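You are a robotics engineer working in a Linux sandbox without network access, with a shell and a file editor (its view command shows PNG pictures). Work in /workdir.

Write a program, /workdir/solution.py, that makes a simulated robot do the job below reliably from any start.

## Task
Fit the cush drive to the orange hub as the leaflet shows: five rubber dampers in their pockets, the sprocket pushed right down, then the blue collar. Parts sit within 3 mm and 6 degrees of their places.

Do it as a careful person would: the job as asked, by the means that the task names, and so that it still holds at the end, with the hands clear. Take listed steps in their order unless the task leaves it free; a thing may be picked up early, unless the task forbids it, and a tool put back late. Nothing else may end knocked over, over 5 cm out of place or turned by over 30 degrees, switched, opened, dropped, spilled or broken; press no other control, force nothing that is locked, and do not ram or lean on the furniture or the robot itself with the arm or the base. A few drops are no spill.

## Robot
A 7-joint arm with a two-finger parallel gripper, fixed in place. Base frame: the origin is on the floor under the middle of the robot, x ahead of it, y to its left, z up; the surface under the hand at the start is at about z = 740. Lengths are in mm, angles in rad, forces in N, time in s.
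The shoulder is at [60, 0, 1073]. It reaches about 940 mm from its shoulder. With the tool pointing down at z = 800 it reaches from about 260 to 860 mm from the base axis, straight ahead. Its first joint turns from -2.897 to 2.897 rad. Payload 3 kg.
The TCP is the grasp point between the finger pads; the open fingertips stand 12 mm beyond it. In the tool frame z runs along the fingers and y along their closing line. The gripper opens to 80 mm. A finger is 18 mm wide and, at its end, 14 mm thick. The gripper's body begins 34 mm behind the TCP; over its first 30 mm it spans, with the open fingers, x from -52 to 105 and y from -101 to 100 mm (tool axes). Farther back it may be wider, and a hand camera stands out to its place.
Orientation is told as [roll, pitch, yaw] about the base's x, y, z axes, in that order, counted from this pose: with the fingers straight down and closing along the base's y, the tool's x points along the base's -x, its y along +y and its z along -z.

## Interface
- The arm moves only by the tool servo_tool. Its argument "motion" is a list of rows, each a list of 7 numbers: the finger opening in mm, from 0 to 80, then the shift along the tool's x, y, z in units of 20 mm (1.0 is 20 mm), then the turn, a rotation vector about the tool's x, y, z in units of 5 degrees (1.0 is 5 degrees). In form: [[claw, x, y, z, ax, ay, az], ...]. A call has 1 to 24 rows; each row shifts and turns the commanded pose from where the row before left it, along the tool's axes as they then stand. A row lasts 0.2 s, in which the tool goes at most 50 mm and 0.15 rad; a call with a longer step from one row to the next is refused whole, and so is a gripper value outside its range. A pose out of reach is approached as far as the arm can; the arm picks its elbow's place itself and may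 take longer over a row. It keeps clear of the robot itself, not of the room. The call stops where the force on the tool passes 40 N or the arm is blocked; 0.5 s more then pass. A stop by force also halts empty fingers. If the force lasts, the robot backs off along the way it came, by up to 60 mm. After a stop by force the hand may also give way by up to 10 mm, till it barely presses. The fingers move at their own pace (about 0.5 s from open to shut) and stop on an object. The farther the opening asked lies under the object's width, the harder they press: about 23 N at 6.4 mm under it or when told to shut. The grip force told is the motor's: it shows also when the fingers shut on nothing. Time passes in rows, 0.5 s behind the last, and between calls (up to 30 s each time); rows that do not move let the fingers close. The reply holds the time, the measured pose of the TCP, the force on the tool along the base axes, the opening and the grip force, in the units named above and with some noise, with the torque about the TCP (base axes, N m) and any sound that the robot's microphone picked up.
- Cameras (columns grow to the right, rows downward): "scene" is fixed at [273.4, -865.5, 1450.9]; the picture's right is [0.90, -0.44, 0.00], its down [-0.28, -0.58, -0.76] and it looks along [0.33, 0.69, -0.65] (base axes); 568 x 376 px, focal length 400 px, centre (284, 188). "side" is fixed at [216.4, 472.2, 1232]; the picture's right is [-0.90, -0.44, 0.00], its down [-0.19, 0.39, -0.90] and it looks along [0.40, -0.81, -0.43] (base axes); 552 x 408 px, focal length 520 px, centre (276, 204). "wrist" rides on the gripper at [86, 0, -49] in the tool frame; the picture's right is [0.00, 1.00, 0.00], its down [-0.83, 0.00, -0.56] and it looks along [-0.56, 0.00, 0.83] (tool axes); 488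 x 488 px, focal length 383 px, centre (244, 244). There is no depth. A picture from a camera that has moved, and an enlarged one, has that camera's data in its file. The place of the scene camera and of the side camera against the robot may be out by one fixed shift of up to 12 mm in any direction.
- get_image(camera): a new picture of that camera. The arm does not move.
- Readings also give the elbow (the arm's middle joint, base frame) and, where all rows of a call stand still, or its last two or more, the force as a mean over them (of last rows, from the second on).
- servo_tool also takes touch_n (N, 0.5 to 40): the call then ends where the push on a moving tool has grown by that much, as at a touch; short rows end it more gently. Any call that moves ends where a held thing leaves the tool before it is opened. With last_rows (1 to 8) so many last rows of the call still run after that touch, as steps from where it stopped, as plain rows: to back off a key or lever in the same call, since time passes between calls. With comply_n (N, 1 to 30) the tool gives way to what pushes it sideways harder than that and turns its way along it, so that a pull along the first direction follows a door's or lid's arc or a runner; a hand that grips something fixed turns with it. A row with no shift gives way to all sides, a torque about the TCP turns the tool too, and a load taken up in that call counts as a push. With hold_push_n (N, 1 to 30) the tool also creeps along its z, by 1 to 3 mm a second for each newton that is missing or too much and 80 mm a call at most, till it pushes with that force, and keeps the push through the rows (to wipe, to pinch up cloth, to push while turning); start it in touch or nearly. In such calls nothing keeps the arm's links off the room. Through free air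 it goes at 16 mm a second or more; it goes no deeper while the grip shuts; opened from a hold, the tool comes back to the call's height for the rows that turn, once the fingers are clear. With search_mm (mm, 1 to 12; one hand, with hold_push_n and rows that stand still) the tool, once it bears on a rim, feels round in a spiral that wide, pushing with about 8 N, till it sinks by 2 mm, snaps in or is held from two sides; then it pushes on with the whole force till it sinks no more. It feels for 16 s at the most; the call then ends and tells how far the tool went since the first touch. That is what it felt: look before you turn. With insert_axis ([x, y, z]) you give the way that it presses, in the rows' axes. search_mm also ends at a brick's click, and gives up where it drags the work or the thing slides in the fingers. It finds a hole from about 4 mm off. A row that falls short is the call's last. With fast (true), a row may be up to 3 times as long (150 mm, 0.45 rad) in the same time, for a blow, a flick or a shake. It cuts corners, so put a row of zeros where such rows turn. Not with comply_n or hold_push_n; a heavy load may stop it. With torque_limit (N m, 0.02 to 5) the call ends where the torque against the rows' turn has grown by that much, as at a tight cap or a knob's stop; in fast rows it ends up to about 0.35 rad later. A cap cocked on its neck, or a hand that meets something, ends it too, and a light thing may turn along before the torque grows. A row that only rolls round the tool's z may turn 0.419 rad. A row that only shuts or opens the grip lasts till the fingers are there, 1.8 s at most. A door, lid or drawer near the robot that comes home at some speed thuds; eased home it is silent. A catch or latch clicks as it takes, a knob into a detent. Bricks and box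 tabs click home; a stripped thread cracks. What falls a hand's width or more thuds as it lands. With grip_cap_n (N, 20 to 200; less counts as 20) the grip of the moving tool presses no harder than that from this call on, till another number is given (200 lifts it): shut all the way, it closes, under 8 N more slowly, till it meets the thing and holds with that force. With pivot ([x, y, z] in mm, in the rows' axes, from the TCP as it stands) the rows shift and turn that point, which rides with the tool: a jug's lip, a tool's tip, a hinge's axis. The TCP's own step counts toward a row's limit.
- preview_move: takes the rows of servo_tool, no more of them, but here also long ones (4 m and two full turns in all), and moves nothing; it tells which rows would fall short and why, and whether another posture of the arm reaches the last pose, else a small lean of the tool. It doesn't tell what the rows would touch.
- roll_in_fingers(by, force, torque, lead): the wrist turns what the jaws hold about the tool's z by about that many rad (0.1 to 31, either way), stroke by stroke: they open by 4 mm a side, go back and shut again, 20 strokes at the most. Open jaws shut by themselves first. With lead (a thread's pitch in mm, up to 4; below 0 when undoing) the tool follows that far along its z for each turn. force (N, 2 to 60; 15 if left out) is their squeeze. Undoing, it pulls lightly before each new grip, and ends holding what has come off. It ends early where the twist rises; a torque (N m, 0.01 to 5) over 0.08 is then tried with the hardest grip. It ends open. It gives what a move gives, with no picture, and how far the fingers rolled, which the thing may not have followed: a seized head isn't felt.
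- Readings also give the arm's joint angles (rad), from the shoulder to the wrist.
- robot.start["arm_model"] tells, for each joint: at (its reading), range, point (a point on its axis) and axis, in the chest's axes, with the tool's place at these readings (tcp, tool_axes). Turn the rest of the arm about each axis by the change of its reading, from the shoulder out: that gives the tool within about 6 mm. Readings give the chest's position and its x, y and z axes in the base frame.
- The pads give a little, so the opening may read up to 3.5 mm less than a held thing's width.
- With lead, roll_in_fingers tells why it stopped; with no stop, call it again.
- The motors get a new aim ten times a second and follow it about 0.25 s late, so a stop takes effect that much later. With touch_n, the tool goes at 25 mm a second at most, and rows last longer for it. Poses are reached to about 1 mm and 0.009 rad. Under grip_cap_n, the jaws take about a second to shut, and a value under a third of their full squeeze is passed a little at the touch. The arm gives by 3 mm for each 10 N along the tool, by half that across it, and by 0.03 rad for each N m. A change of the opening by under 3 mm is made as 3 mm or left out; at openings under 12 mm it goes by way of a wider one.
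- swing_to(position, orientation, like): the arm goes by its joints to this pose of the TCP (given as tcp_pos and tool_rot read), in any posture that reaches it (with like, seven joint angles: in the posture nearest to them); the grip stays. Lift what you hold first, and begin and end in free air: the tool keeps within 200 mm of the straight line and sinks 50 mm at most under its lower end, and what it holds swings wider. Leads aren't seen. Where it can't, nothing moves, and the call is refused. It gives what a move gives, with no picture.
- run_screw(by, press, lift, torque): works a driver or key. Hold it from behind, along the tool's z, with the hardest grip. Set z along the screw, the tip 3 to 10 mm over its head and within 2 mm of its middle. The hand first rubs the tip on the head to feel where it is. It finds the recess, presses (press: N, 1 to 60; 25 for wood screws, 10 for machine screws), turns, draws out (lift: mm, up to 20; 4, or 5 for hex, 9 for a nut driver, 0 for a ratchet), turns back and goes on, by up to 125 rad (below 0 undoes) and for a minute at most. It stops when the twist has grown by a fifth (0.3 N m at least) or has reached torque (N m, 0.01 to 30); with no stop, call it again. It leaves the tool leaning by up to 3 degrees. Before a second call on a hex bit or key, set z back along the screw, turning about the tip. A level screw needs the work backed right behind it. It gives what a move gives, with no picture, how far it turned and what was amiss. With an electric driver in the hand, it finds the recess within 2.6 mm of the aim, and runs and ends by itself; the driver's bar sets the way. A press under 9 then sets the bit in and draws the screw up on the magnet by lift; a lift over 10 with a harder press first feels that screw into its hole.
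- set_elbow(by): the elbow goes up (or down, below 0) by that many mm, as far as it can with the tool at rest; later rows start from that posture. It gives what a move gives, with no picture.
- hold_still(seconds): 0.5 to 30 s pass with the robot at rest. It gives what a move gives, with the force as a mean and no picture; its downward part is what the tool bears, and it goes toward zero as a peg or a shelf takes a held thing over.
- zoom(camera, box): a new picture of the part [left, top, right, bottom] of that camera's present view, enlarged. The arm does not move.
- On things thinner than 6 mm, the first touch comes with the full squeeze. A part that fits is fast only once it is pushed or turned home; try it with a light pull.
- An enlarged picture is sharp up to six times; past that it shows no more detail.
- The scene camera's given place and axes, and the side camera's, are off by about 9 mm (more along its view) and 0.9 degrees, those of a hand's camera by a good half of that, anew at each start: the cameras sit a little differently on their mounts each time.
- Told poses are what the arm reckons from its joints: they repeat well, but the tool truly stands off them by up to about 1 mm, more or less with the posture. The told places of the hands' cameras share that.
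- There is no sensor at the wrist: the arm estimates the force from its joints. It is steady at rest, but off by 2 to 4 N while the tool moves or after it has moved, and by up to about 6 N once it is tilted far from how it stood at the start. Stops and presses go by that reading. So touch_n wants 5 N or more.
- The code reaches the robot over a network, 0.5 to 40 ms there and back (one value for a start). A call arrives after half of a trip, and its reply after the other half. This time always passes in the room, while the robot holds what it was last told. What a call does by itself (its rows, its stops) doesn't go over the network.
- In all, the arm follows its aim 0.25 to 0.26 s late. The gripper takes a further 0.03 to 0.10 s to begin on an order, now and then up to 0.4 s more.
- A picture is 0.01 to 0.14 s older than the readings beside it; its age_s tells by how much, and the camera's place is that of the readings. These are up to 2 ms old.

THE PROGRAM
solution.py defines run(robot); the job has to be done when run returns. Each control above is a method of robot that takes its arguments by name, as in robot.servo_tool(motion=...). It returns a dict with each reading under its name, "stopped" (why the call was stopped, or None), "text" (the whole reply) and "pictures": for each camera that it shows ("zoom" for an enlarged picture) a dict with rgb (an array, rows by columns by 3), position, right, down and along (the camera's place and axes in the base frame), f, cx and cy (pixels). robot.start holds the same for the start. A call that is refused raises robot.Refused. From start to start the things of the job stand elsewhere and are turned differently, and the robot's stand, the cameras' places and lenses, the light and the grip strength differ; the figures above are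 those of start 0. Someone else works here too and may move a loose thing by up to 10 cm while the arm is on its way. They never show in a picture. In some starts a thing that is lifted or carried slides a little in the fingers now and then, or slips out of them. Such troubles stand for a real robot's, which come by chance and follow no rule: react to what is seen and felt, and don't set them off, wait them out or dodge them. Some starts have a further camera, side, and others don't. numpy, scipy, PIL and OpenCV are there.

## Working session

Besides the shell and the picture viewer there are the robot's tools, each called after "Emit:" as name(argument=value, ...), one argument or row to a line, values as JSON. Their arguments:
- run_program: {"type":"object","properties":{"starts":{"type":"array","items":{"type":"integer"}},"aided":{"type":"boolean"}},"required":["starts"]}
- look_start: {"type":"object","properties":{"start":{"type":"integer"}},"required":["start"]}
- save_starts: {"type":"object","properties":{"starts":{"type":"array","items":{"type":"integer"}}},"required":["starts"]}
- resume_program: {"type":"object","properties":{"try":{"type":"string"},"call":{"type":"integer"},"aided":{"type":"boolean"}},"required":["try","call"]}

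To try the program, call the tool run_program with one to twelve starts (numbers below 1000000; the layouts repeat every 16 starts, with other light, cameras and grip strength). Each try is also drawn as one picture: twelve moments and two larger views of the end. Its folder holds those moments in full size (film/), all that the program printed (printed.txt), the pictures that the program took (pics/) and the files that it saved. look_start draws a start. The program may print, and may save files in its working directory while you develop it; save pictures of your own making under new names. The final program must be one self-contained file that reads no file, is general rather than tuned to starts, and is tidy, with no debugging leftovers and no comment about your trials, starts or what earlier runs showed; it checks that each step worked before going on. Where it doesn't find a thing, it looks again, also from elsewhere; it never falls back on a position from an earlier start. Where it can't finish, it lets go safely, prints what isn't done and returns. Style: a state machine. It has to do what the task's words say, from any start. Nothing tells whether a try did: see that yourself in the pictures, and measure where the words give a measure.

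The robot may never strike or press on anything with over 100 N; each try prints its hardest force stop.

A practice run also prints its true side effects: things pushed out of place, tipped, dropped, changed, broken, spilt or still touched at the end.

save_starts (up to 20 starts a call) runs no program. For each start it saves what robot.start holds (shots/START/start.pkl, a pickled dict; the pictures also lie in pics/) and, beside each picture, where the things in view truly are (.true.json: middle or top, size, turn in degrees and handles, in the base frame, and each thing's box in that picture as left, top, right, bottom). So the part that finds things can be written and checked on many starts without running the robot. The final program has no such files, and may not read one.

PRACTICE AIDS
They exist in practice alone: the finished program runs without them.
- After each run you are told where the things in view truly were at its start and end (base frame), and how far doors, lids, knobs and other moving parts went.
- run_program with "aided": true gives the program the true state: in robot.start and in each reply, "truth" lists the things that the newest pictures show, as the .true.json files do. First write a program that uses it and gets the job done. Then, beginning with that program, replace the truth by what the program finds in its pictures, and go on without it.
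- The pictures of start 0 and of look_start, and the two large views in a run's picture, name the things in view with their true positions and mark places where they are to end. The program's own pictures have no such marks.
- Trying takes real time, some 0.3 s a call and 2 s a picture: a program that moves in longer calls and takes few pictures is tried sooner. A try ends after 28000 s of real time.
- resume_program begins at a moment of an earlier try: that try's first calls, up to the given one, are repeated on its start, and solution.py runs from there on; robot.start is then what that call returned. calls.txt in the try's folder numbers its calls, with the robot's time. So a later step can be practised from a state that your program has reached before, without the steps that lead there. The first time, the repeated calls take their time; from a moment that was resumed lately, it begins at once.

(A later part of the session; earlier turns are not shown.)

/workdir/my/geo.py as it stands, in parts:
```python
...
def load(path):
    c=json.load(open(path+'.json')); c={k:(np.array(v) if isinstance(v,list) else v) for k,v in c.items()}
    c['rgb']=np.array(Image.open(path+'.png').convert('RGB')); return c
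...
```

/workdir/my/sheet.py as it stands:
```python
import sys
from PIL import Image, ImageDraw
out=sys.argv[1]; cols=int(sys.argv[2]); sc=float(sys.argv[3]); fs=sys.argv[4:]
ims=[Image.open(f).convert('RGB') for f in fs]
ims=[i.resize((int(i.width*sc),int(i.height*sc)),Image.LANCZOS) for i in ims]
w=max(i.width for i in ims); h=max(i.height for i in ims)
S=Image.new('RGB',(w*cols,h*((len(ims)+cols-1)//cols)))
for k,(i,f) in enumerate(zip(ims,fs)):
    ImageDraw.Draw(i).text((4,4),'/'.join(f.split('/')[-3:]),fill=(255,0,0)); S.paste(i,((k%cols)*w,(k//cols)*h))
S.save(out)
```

View /workdir/my/sheet_scene.png

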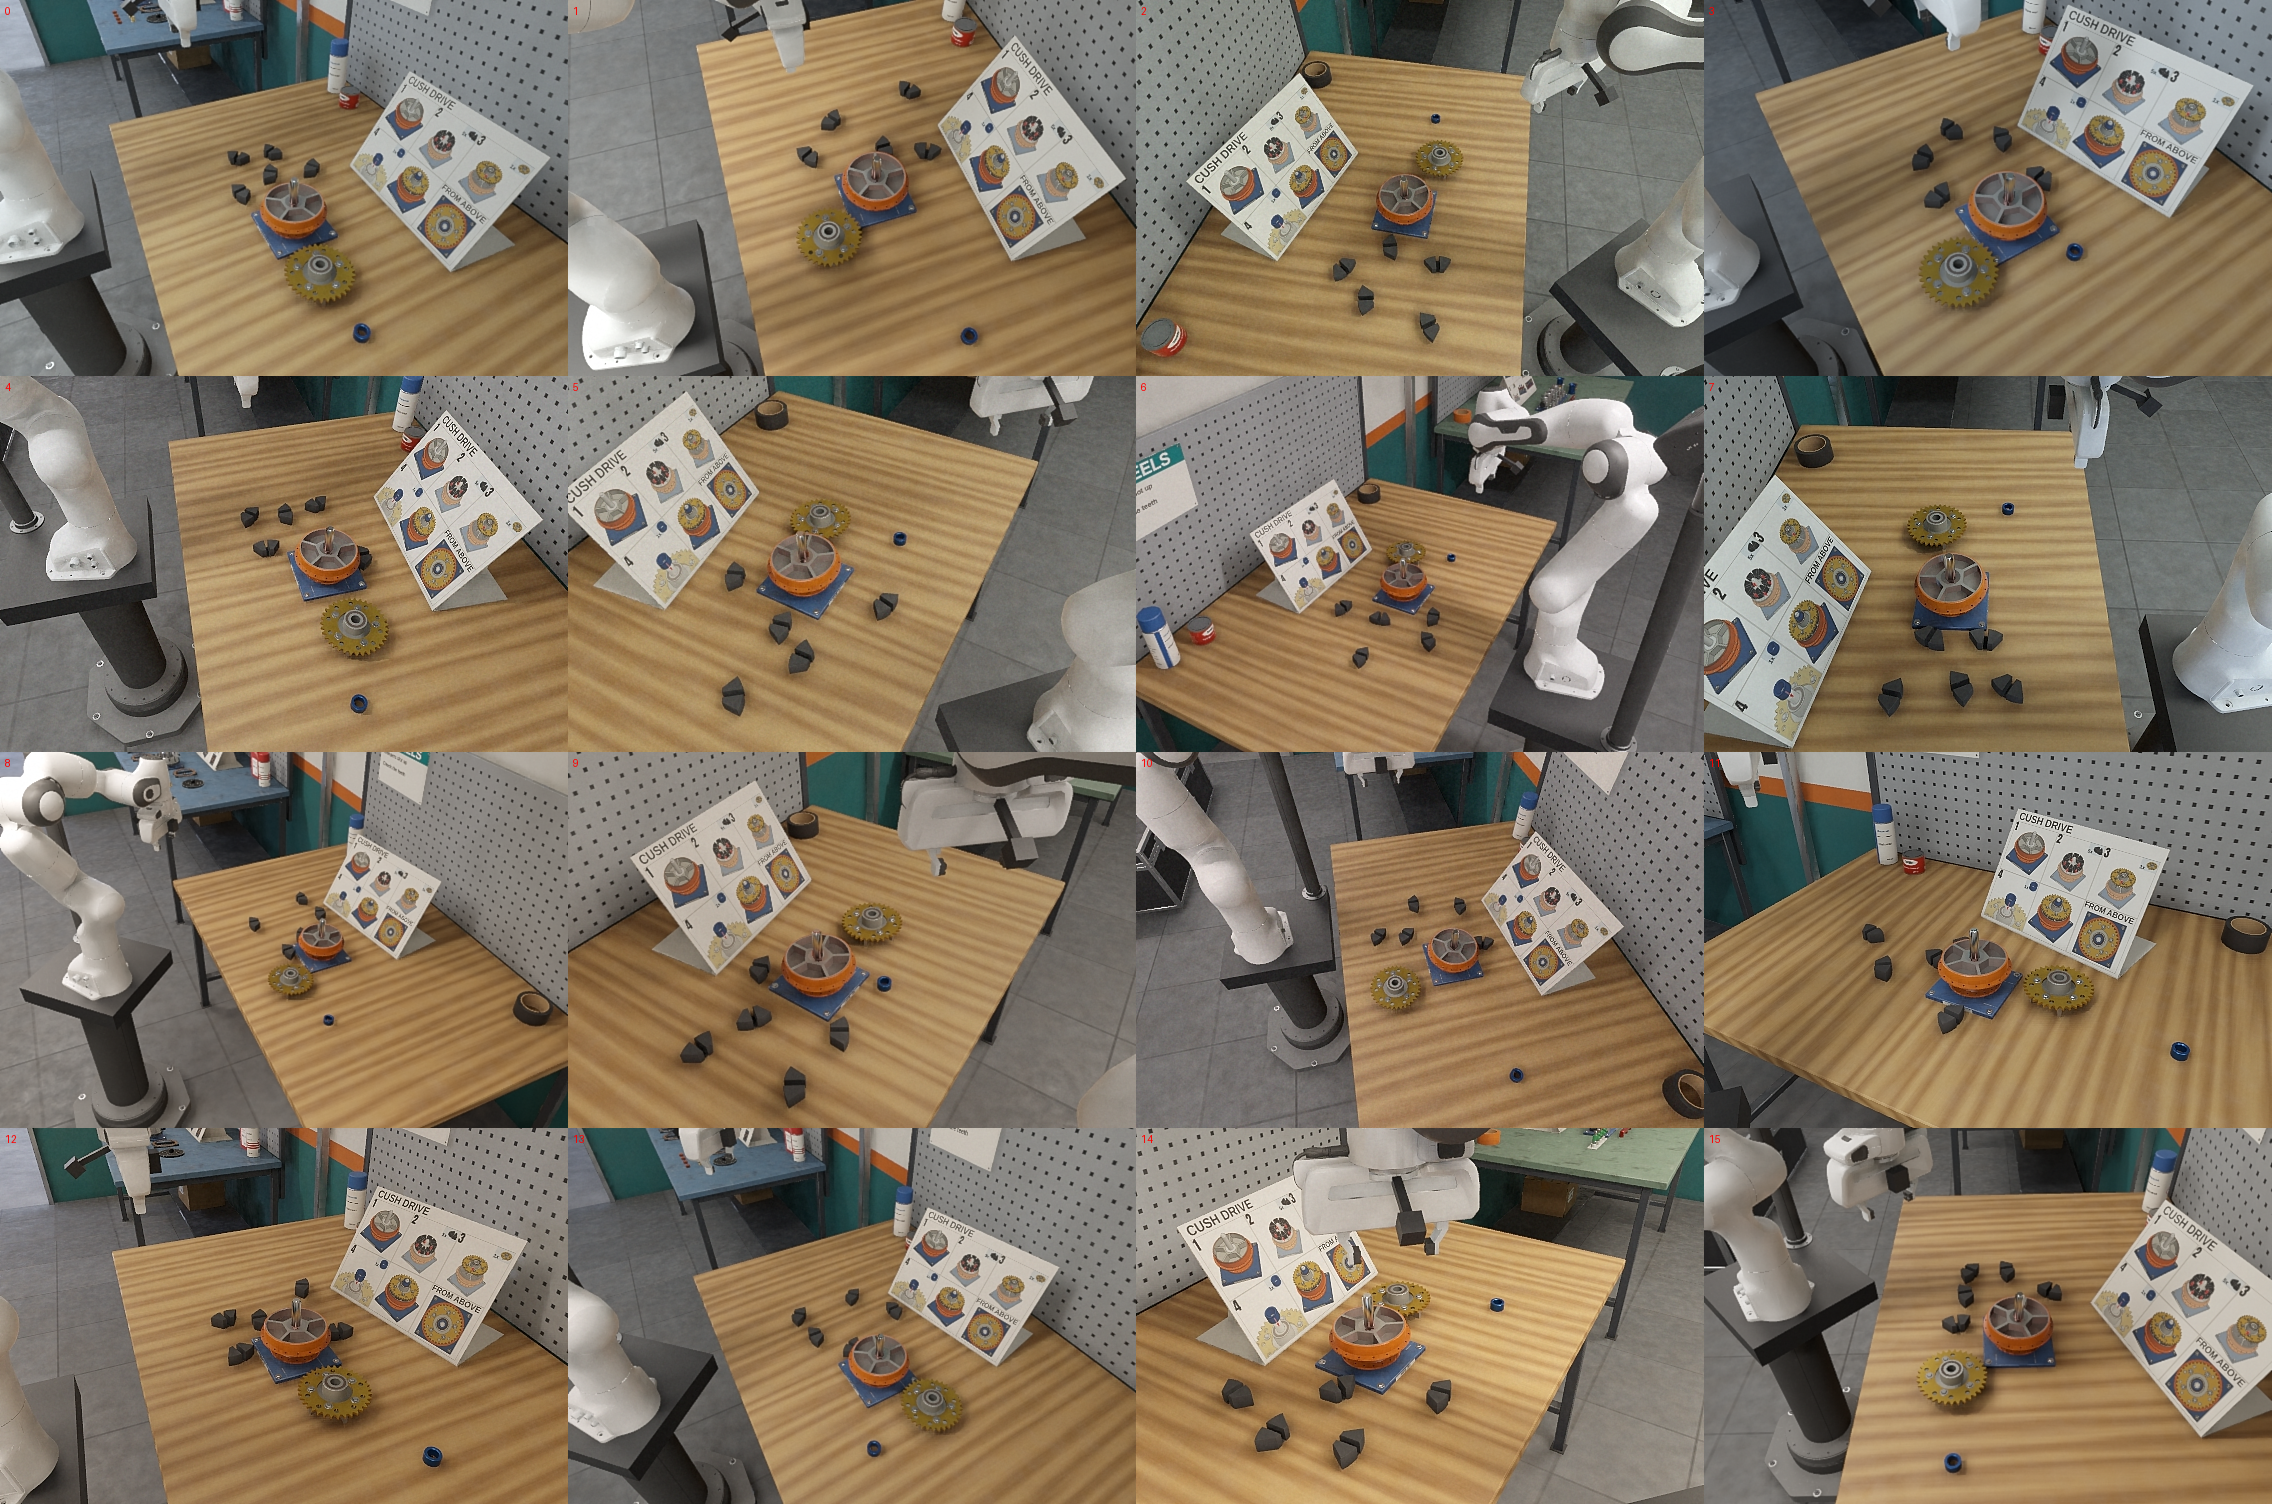

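```bash
cd /workdir; ls runs/007_start0 runs/007_start0/pics | head -80; python3 my/sheet.py my/a.png 3 1.0 start0/pics/000_scene.png start0/pics/000_side.png start0/pics/000_wrist.png
```

```text
runs/007_start0:
calls.txt
film
film.png
log.pkl
pics
printed.txt
solution.py

runs/007_start0/pics:
000_scene.json
000_scene.png
000_side.json
000_side.png
000_wrist.json
000_wrist.png
005_wrist.json
005_wrist.png
008_wrist.json
008_wrist.png
011_wrist.json
011_wrist.png
015_wrist.json
015_wrist.png
016_zoom.json
016_zoom.png
019_wrist.json
019_wrist.png
021_wrist.json
021_wrist.png
022_zoom.json
022_zoom.png
029_zoom.json
029_zoom.png
032_wrist.json
032_wrist.png
038_wrist.json
038_wrist.png
041_wrist.json
041_wrist.png
044_wrist.json
044_wrist.png
049_wrist.json
049_wrist.png
050_zoom.json
050_zoom.png
054_wrist.json
054_wrist.png
056_wrist.json
056_wrist.png
057_zoom.json
057_zoom.png
064_zoom.json
064_zoom.png
066_wrist.json
066_wrist.png
```

View /workdir/my/a.png

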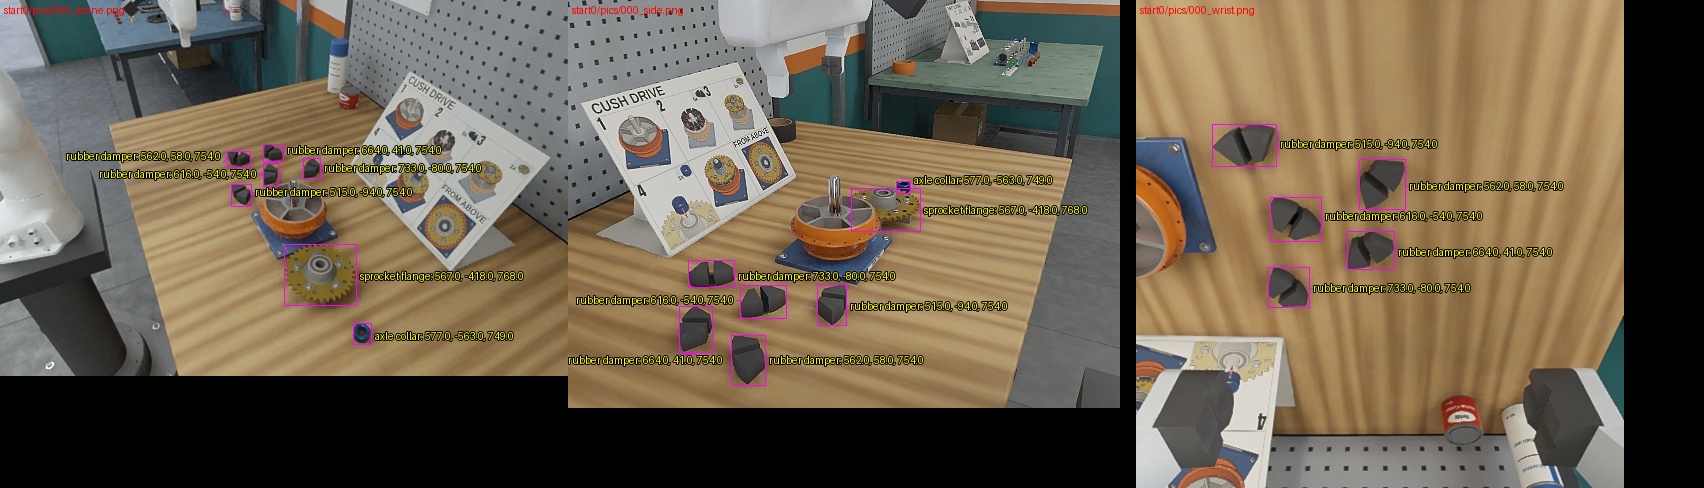

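```bash
cd /workdir; cat runs/007_start0/solution.py; cat runs/007_start0/printed.txt | cut -c1-260 | head -90
```

```text
import numpy as np, pickle
from scipy.spatial.transform import Rotation as Rot
R0=np.diag([-1.,1,-1])
def rot(rpy): return Rot.from_euler('xyz',rpy).as_matrix()@R0
def rz(a): return Rot.from_euler('z',a).as_matrix()
def run(robot):
    log=[]; st={'r':robot.start,'g':80}
    def show(tag):
        r=st['r']; print(tag,r['t'],r['tcp_pos'],r['tool_rot'],'F',r['contact_force'],'o',r['opening'],r['gripper_force'],r['stopped'],[k for k in r['text'].split('\n') if 'sound' in k or 'heard' in k], list(r.get('pictures',{})))
    def move(p,rpy,step=45,g=None,tag='',**kw):
        r=st['r']; p0=np.array(r['tcp_pos']); e0=np.array(r['tool_rot']); p=np.array(p,float); e=np.array(rpy,float)
        if g is not None: st['g']=g
        e0[2]+=2*np.pi*np.round((st.get('yaw',0)-e0[2])/2/np.pi); st['yaw']=e[2]
        n=int(max(1,np.ceil(np.linalg.norm(p-p0)/step),np.ceil(np.linalg.norm(e-e0)/0.14))); rows=[]
        for i in range(n):
            Ra=rot(e0+(e-e0)*i/n); Rb=rot(e0+(e-e0)*(i+1)/n)
            rows.append([st['g'],*(Ra.T@(p-p0)/n/20),*(Rot.from_matrix(Ra.T@Rb).as_rotvec()/np.radians(5))])
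        for i in range(0,n,24): st['r']=robot.servo_tool(motion=np.array(rows[i:i+24]).tolist(),**kw)
        show(tag+' '+str(np.round(p,1).tolist())+str(np.round(e,3).tolist()))
    def grip(g):
        st['g']=g; st['r']=robot.servo_tool(motion=[[g,0,0,0,0,0,0]]); show('grip')
    def look(tag):
        r=dict(st['r']); r.update(robot.get_image(camera='wrist')); r['tag']=tag; log.append(r)
        print('   ',[(t['centre'],t['yaw'],t['tilt']) for t in r['truth'] if t['centre'][2]>770] if isinstance(r['truth'],list) else r['truth'])
    def side(): robot.zoom(camera='side',box=[200,130,335,250])
    H=np.array([591.3,-250.5,824.5]); T=np.radians(10)
    for (x,y,a),pk in (((563.3,58.1,0.84),np.radians(180)),((665.2,41,np.radians(25)),np.radians(108))):
        G=np.array([x,y,740.5])+rz(a)@[8.5+0.8,0,29]; yaw=a-np.pi if a-np.pi>-2 else a+np.pi
        if yaw>3.6: yaw-=2*np.pi
        move([G[0],G[1],960],[0,0,st.get('yaw',0)],g=80)
        move([G[0],G[1],960],[0,-T,yaw]); move(G+[0,0,70],[0,-T,yaw]); look('hover')
        move(G,[0,-T,yaw],step=20,tag='down'); grip(0); look('held')
        move(G+[0,0,170],[0,-T,yaw],step=30,tag='up'); look('lifted')
        P=H+rz(pk)@[54.5+0.8,0,9]; yaw=pk-np.pi
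        move(P+[0,0,110],[0,-T,yaw]); move(P+[0,0,26],[0,-T,yaw],step=25,tag='over'); look('over'); side()
        move(P+[0,0,26],[0,-T,yaw],tag='fine')
        move(P+[0,0,12.5],[0,-T,yaw],step=3,touch_n=8,tag='in'); look('in')
        grip(80); look('released'); side()
        move(P+[0,0,35],[0,-T,yaw],step=25); grip(14)
        Q=H+rz(pk)@[50,0,22]
        move(Q+[0,0,18],[0,-T,yaw]); move(Q+[0,0,-12],[0,-T,yaw],step=3,touch_n=6,tag='touch'); 
        move(Q+[0,0,-12],[0,-T,yaw],step=3,touch_n=20,tag='press'); side()
        move(Q+[0,0,110],[0,-T,yaw],step=30); look('done')
    pickle.dump(log,open('log.pkl','wb'))
 [569.5, 65.0, 960.0][0.0, 0.0, 0.0] 1.6 [569.4, 65.3, 959.8] [0.0, 0.002, 0.0] F [-0.7, -0.4, 0.4] o 79.9 0.1 None [] []
 [569.5, 65.0, 960.0][0.0, -0.175, -2.302] 7.8 [569.1, 65.1, 959.7] [-0.004, -0.178, -2.302] F [1.4, -0.3, 0.2] o 79.9 0.0 None [] []
 [569.5, 65.0, 839.5][0.0, -0.175, -2.302] 8.9 [570.4, 64.7, 839.7] [0.003, -0.176, -2.3] F [0.3, 0.4, 0.3] o 79.9 0.1 None [] []
    []
down [569.5, 65.0, 769.5][0.0, -0.175, -2.302] 10.3 [569.4, 65.8, 769.5] [0.002, -0.168, -2.3] F [0.4, 0.4, -1.1] o 79.9 0.1 None [] []
grip 11.7 [569.3, 66.0, 769.8] [0.002, -0.168, -2.3] F [0.5, -0.2, -1.1] o 67.1 22.4 None [] []
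    []
up [569.5, 65.0, 939.5][0.0, -0.175, -2.302] 13.4 [571.0, 65.2, 939.3] [-0.003, -0.173, -2.299] F [0.8, -0.8, -0.6] o 67.1 22.8 None [] []
    [([564.0, 57.0, 924.0], 48.0, 0)]
 [536.0, -250.5, 943.5][0.0, -0.175, 0.0] 17.3 [534.8, -250.5, 944.4] [-0.004, -0.174, -0.005] F [1.1, 1.0, -1.0] o 67.1 22.7 None [] []
over [536.0, -250.5, 859.5][0.0, -0.175, 0.0] 18.6 [535.6, -250.6, 858.7] [0.002, -0.175, 0.0] F [0.3, 1.0, 0.3] o 67.1 22.7 None [] []
    [([546.0, -251.0, 843.0], -180.0, 0), ([938.0, -316.0, 873.0], -92.0, 0)]
fine [536.0, -250.5, 859.5][0.0, -0.175, 0.0] 19.4 [535.6, -250.5, 859.7] [0.005, -0.173, 0.0] F [0.7, 0.9, -0.4] o 67.1 22.6 None [] []
in [536.0, -250.5, 846.0][0.0, -0.175, 0.0] 20.9 [535.8, -250.7, 853.0] [-0.005, -0.181, 0.002] F [0.2, 1.0, -1.5] o 67.1 22.8 stopped in row 5: the force on the tool changed by as much as was asked; the commanded pose now lies on the row's line, as far along 
    [([546.0, -251.0, 837.0], -180.0, 2), ([938.0, -316.0, 873.0], -92.0, 0)]
grip 21.8 [535.9, -250.9, 853.0] [-0.002, -0.173, 0.0] F [-0.2, 1.1, -0.7] o 79.9 0.1 None [] []
    [([542.0, -250.0, 829.0], -180.0, 16), ([938.0, -316.0, 873.0], -92.0, 0)]
 [536.0, -250.5, 868.5][0.0, -0.175, 0.0] 22.6 [536.3, -250.0, 868.4] [-0.002, -0.175, 0.0] F [1.3, 1.0, -0.7] o 79.9 0.1 None [] []
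grip 23.7 [536.3, -250.2, 868.4] [-0.002, -0.175, 0.0] F [1.3, 1.0, -0.8] o 14.0 0.1 None [] []
 [541.3, -250.5, 864.5][0.0, -0.175, 0.0] 24.4 [541.0, -250.3, 864.5] [-0.003, -0.173, 0.0] F [1.3, 0.2, -0.4] o 14.0 0.0 None [] []
touch [541.3, -250.5, 834.5][0.0, -0.175, 0.0] 26.0 [541.6, -249.3, 853.6] [-0.002, -0.175, 0.0] F [2.0, 1.2, 0.3] o 14.0 0.0 stopped in row 6: the force on the tool changed by as much as was asked; the commanded pose now lies on the row's line, as far along a
press [541.3, -250.5, 834.5][0.0, -0.175, 0.0] 27.4 [541.1, -250.6, 852.8] [0.004, -0.178, 0.0] F [0.0, 2.8, 4.2] o 14.2 0.4 stopped in row 4: the force on the tool changed by as much as was asked; the commanded pose now lies on the row's line, as far along as
 [541.3, -250.5, 956.5][0.0, -0.175, 0.0] 28.7 [541.7, -249.5, 956.6] [-0.002, -0.171, 0.0] F [1.7, 1.3, 1.3] o 14.0 0.0 None [] []
    [([543.0, -250.0, 826.0], 180.0, 9), ([938.0, -316.0, 873.0], -92.0, 0)]
 [673.6, 44.9, 960.0][0.0, 0.0, 0.0] 31.0 [672.9, 45.4, 959.5] [0.0, -0.007, 0.0] F [0.5, -0.6, 0.5] o 79.9 0.0 None [] []
 [673.6, 44.9, 960.0][0.0, -0.175, 3.578] 37.3 [672.9, 44.3, 960.1] [-0.004, -0.178, -2.7] F [-0.4, 1.0, -0.5] o 79.9 0.0 None [] []
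 [673.6, 44.9, 839.5][0.0, -0.175, 3.578] 38.4 [674.3, 45.5, 839.1] [0.002, -0.179, -2.705] F [-1.5, -1.0, 0.2] o 79.9 0.0 None [] []
    [([543.0, -250.0, 826.0], 180.0, 9), ([938.0, -316.0, 873.0], -92.0, 0)]
down [673.6, 44.9, 769.5][0.0, -0.175, 3.578] 39.8 [674.2, 44.9, 769.8] [-0.002, -0.173, -2.712] F [-1.2, -0.6, 1.1] o 79.9 0.1 None [] []
grip 41.1 [674.2, 44.6, 770.0] [0.0, -0.173, -2.712] F [-1.1, -1.0, 0.9] o 67.1 22.3 None [] []
    [([543.0, -250.0, 826.0], 180.0, 9), ([938.0, -316.0, 873.0], -92.0, 0)]
up [673.6, 44.9, 939.5][0.0, -0.175, 3.578] 42.9 [671.9, 44.7, 939.8] [0.002, -0.169, -2.703] F [1.2, 0.8, -0.7] o 67.1 22.4 None [] []
    [([543.0, -250.0, 826.0], 180.0, 9), ([662.0, 40.0, 924.0], 25.0, 0)]
 [574.2, -197.9, 943.5][0.0, -0.175, -1.257] 50.9 [575.2, -197.2, 942.7] [0.0, -0.175, -1.255] F [0.3, 0.6, -0.4] o 67.1 22.8 None [] []
over [574.2, -197.9, 859.5][0.0, -0.175, -1.257] 52.2 [574.1, -198.7, 859.4] [0.0, -0.174, -1.253] F [-0.1, 0.0, -0.7] o 67.1 22.9 None [] []
    [([543.0, -250.0, 826.0], 180.0, 9), ([577.0, -208.0, 842.0], 106.0, 8), ([938.0, -316.0, 873.0], -92.0, 0)]
fine [574.2, -197.9, 859.5][0.0, -0.175, -1.257] 52.9 [574.1, -198.3, 859.1] [0.0, -0.175, -1.262] F [-0.1, 0.2, -0.4] o 67.1 22.6 None [] []
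in [574.2, -197.9, 846.0][0.0, -0.175, -1.257] 54.6 [574.4, -197.2, 850.1] [-0.005, -0.175, -1.258] F [-0.2, 1.6, 1.6] o 67.1 22.9 stopped in row 5: the force on the tool changed by as much as was asked; the commanded pose now lies on the row's line, as far al
    [([543.0, -250.0, 826.0], 180.0, 8), ([577.0, -207.0, 832.0], 106.0, 8), ([938.0, -316.0, 873.0], -92.0, 0)]
grip 55.6 [574.3, -197.6, 850.5] [0.0, -0.169, -1.258] F [-0.6, 1.9, 1.0] o 79.9 0.0 None [] []
    [([543.0, -250.0, 826.0], 180.0, 8), ([576.0, -206.0, 818.0], 107.0, 0), ([938.0, -316.0, 873.0], -92.0, 0)]
 [574.2, -197.9, 868.5][0.0, -0.175, -1.257] 56.5 [573.9, -197.3, 868.4] [0.0, -0.182, -1.258] F [1.7, 1.2, -0.2] o 79.9 0.1 None [] []
grip 57.5 [573.6, -197.6, 868.1] [-0.002, -0.182, -1.258] F [1.8, 0.9, -0.2] o 14.0 0.1 None [] []
 [575.8, -202.9, 864.5][0.0, -0.175, -1.257] 58.3 [576.5, -202.5, 863.7] [-0.002, -0.169, -1.259] F [1.7, 1.2, 1.0] o 14.0 0.1 None [] []
touch [575.8, -202.9, 834.5][0.0, -0.175, -1.257] 60.5 [575.6, -203.3, 845.9] [0.002, -0.173, -1.253] F [-0.3, 0.0, 1.7] o 14.0 0.0 stopped in row 9: the force on the tool changed by as much as was asked; the commanded pose now lies on the row's line, as far a
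press [575.8, -202.9, 834.5][0.0, -0.175, -1.257] 61.9 [575.4, -203.0, 845.7] [0.002, -0.171, -1.253] F [-0.8, 0.0, 2.0] o 14.0 0.0 stopped in row 4: the force on the tool changed by as much as was asked; the commanded pose now lies on the row's line, as far a
 [575.8, -202.9, 956.5][0.0, -0.175, -1.257] 63.2 [576.3, -202.7, 955.6] [0.0, -0.18, -1.258] F [-0.4, 0.9, -0.4] o 14.0 0.0 None [] []
    [([543.0, -250.0, 826.0], -180.0, 8), ([576.0, -206.0, 818.0], 108.0, 0), ([938.0, -316.0, 873.0], -92.0, 0)]
```

```bash
cd /workdir; P=runs/007_start0/pics; python3 my/sheet.py my/a.png 4 0.9 $P/005_wrist.png $P/008_wrist.png $P/011_wrist.png $P/015_wrist.png $P/019_wrist.png $P/021_wrist.png $P/032_wrist.png $P/038_wrist.png $P/041_wrist.png $P/049_wrist.png $P/054_wrist.png $P/066_wrist.png
```

```text
(no output)
```

View /workdir/my/a.png

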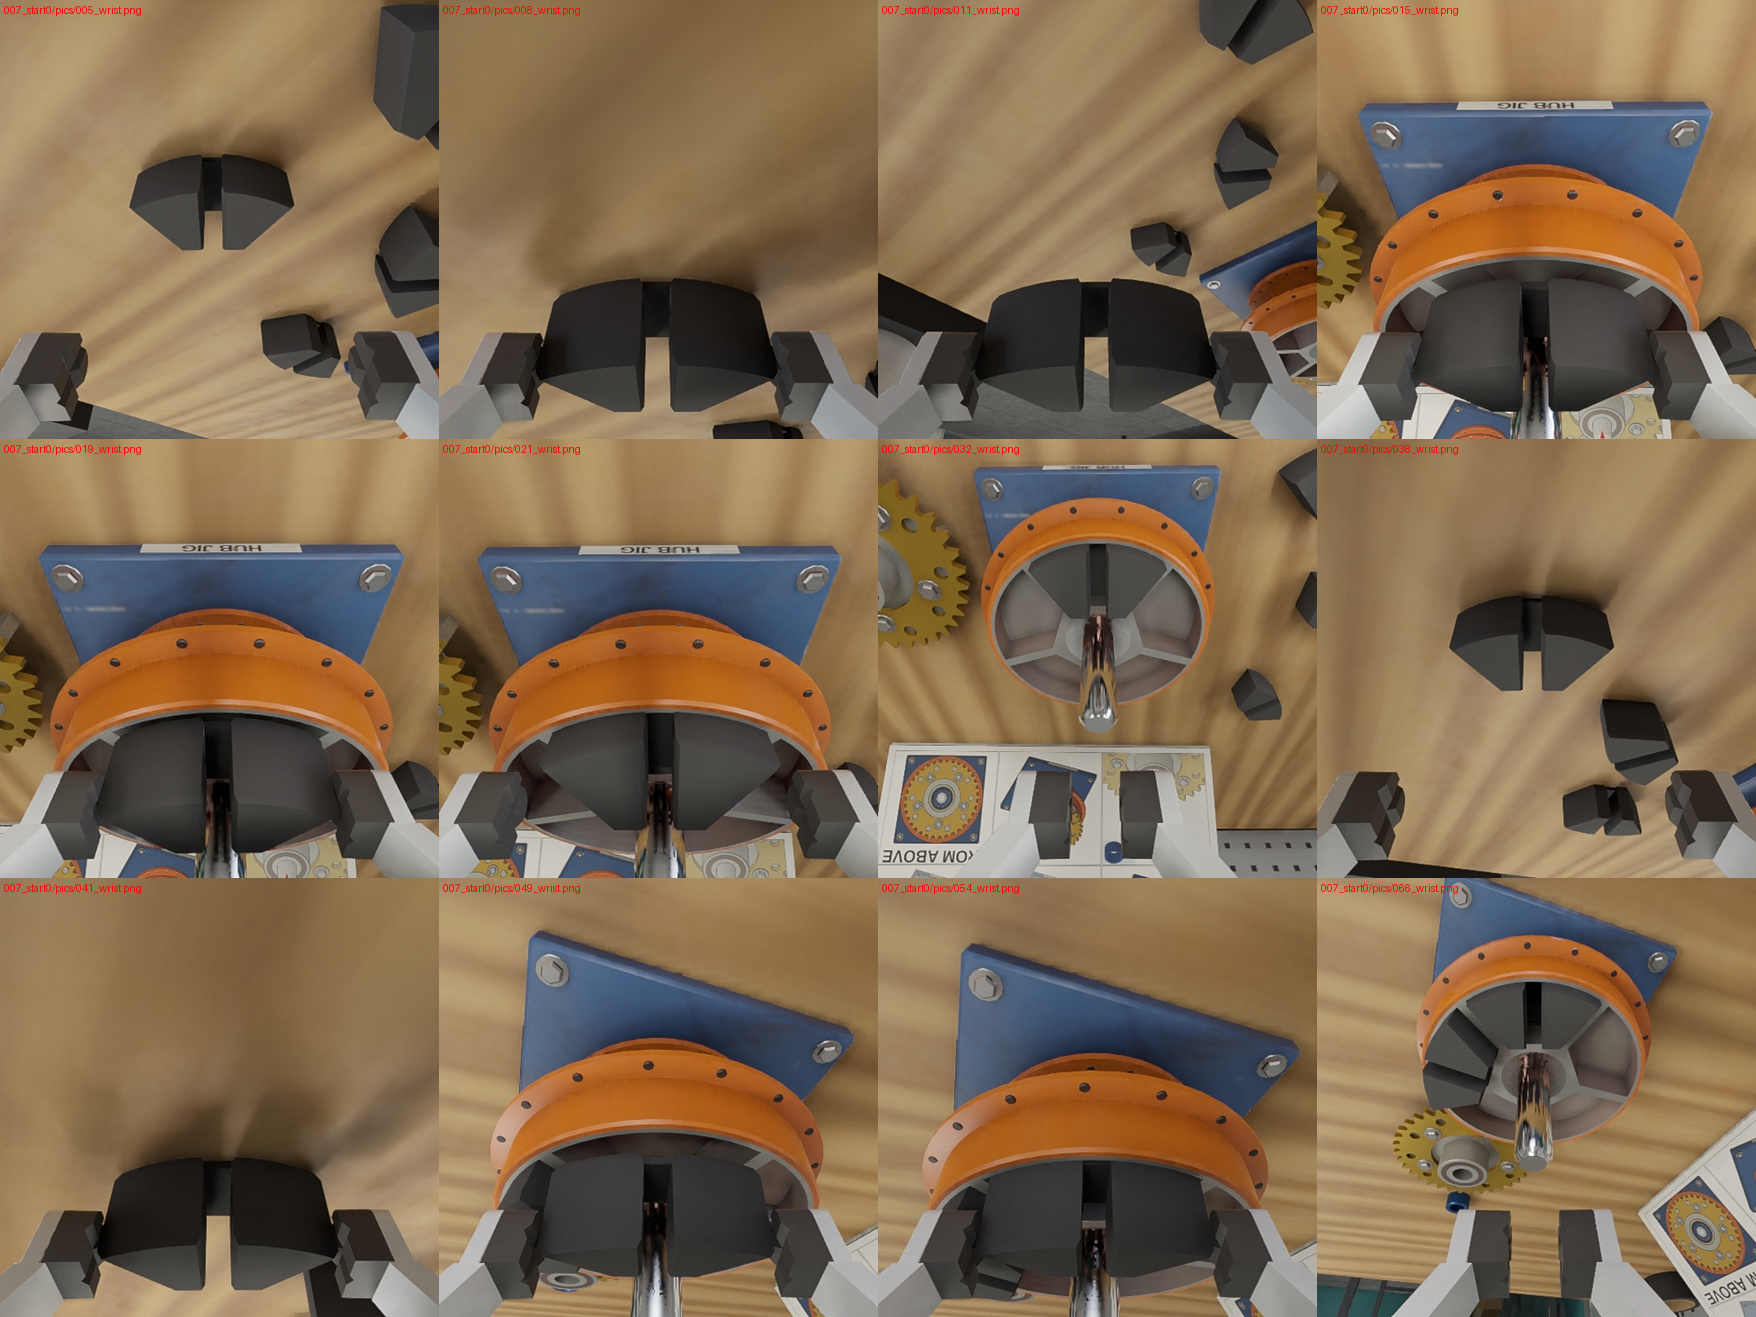

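```bash
cd /workdir; python3 - <<'E'
import pickle,numpy as np
for i in range(16):
    r=pickle.load(open(f'shots/{i}/start.pkl','rb'))
    m=r['arm_model']
    if i==0: print(r.keys()); print(m)
    print(i,r['tcp_pos'],r['tool_rot'],r['joint angles'],r['chest position'],list(r['pictures']),r['pictures']['wrist']['f'],r['pictures']['wrist']['rgb'].shape)
E
```

```text
dict_keys(['stopped', 'text', 't', 'tcp_pos', 'tool_rot', 'contact_force', 'wrist_torque', 'opening', 'gripper_force', 'joint angles', 'elbow', 'chest position', 'chest axes', 'pictures', 'arm_model'])
{'at': [0.12008, -0.50318, 0.02461, 2.41117, 0.01309, 1.23255, 0.13683], 'range': [[-2.86234, 2.86234], [-1.72788, 1.72788], [-2.86234, 2.86234], [0.10472, 3.03687], [-2.86234, 2.86234], [-0.57596, 3.12414], [-3.64774, 2.07694]], 'point': [[60.0, 0.0, 0.0], [60.0, 0.0, 0.0], [-91.3, -18.3, 276.8], [-19.8, -7.6, 316.6], [366.0, 46.9, 267.4], [366.0, 46.9, 267.4], [453.3, 59.0, 160.5]], 'axis': [[0.0, 0.0, 1.0], [-0.1198, 0.9928, 0.0], [-0.4788, -0.0578, 0.876], [-0.1412, 0.9899, -0.0119], [0.9348, 0.1294, -0.3309], [-0.1369, 0.9906, 0.0004], [0.0009, 0.0005, -1.0]], 'slides': [False, False, False, False, False, False, False], 'tcp': [453.4, 59.0, 60.5], 'tool_axes': [[-1.0, -0.0006, -0.0009], [-0.0006, 1.0, 0.0005], [0.0009, 0.0005, -1.0]]}
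0 [453.4, 59.0, 1133.5] [0.0, -0.002, 0.0] [0.12, -0.503, 0.024, 2.412, 0.012, 1.232, 0.136] [-0.0, -0.0, 1073.0] ['scene', 'wrist', 'side'] 383.2 (488, 488, 3)
1 [444.6, 305.0, 1103.2] [0.0, 0.0, 0.0] [0.661, -0.194, 0.009, 2.203, 0.002, 1.131, 0.668] [0.1, -0.2, 1073.0] ['scene', 'wrist', 'side'] 383.2 (488, 488, 3)
2 [380.3, 151.5, 1159.4] [-0.002, -0.002, -0.002] [0.384, -0.654, 0.047, 2.456, 0.028, 1.339, 0.417] [-0.1, -0.1, 1072.9] ['scene', 'wrist', 'side'] 383.2 (488, 488, 3)
3 [539.5, -45.9, 1129.2] [0.0, 0.0, -0.001] [-0.077, -0.237, -0.016, 2.182, -0.003, 1.197, -0.093] [0.1, 0.0, 1073.0] ['scene', 'wrist', 'side'] 383.2 (488, 488, 3)
4 [453.2, 81.8, 1091.5] [0.0, 0.0, 0.0] [0.182, -0.464, 0.023, 2.489, 0.012, 1.117, 0.195] [-0.0, -0.2, 1073.1] ['scene', 'wrist', 'side'] 383.2 (488, 488, 3)
5 [448.9, -14.7, 1111.4] [0.0, 0.002, 0.0] [0.0, -0.518, -0.033, 2.48, -0.017, 1.183, -0.023] [0.1, -0.1, 1073.1] ['scene', 'wrist', 'side'] 383.2 (488, 488, 3)
6 [388.8, -272.4, 1136.2] [0.0, 0.002, 0.005] [-0.241, -0.445, -0.391, 2.321, -0.175, 1.243, -0.546] [-0.1, 0.1, 1073.0] ['scene', 'wrist', 'side'] 383.2 (488, 488, 3)
7 [374.0, -142.8, 1169.9] [-0.002, 0.0, 0.0] [-0.356, -0.686, -0.054, 2.449, -0.035, 1.377, -0.391] [-0.0, -0.0, 1073.0] ['scene', 'wrist', 'side'] 383.2 (488, 488, 3)
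8 [91.4, 379.2, 1076.7] [0.0, 0.0, 0.0] [1.311, -0.531, 0.164, 2.573, 0.093, 1.094, 1.41] [0.0, -0.1, 1073.0] ['scene', 'wrist', 'side'] 383.2 (488, 488, 3)
9 [356.7, 127.2, 1173.3] [0.0, 0.0, 0.0] [0.293, -0.761, 0.082, 2.485, 0.058, 1.415, 0.344] [0.0, -0.1, 1072.9] ['scene', 'wrist', 'side'] 383.2 (488, 488, 3)
10 [-164.6, 456.6, 1141.1] [0.0, 0.0, 0.0] [1.923, -0.161, 0.098, 2.07, 0.017, 1.23, 2.014] [0.2, 0.1, 1072.8] ['scene', 'wrist', 'side'] 383.2 (488, 488, 3)
11 [271.2, 475.7, 1171.0] [0.0, 0.0, 0.001] [1.148, -0.133, 0.005, 1.963, 0.0, 1.309, 1.152] [-0.1, 0.1, 1073.0] ['scene', 'wrist', 'side'] 383.2 (488, 488, 3)
12 [361.7, 226.7, 1109.9] [0.0, 0.0, -0.002] [0.667, -0.559, -0.019, 2.515, -0.01, 1.185, 0.656] [0.0, 0.1, 1072.8] ['scene', 'wrist', 'side'] 383.2 (488, 488, 3)
13 [135.8, 498.2, 1177.7] [0.0, 0.0, 0.0] [1.325, -0.183, 0.087, 2.002, 0.017, 1.323, 1.407] [0.1, -0.0, 1073.0] ['scene', 'wrist', 'side'] 383.2 (488, 488, 3)
14 [330.1, 452.6, 1109.0] [0.0, 0.0, 0.0] [1.03, -0.089, 0.002, 2.073, 0.0, 1.157, 1.033] [-0.2, 0.0, 1073.1] ['scene', 'wrist', 'side'] 383.2 (488, 488, 3)
15 [400.0, 151.7, 1097.8] [0.0, 0.0, 0.0] [0.384, -0.567, 0.033, 2.553, 0.019, 1.157, 0.403] [0.0, 0.1, 1073.1] ['scene', 'wrist', 'side'] 383.2 (488, 488, 3)
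```

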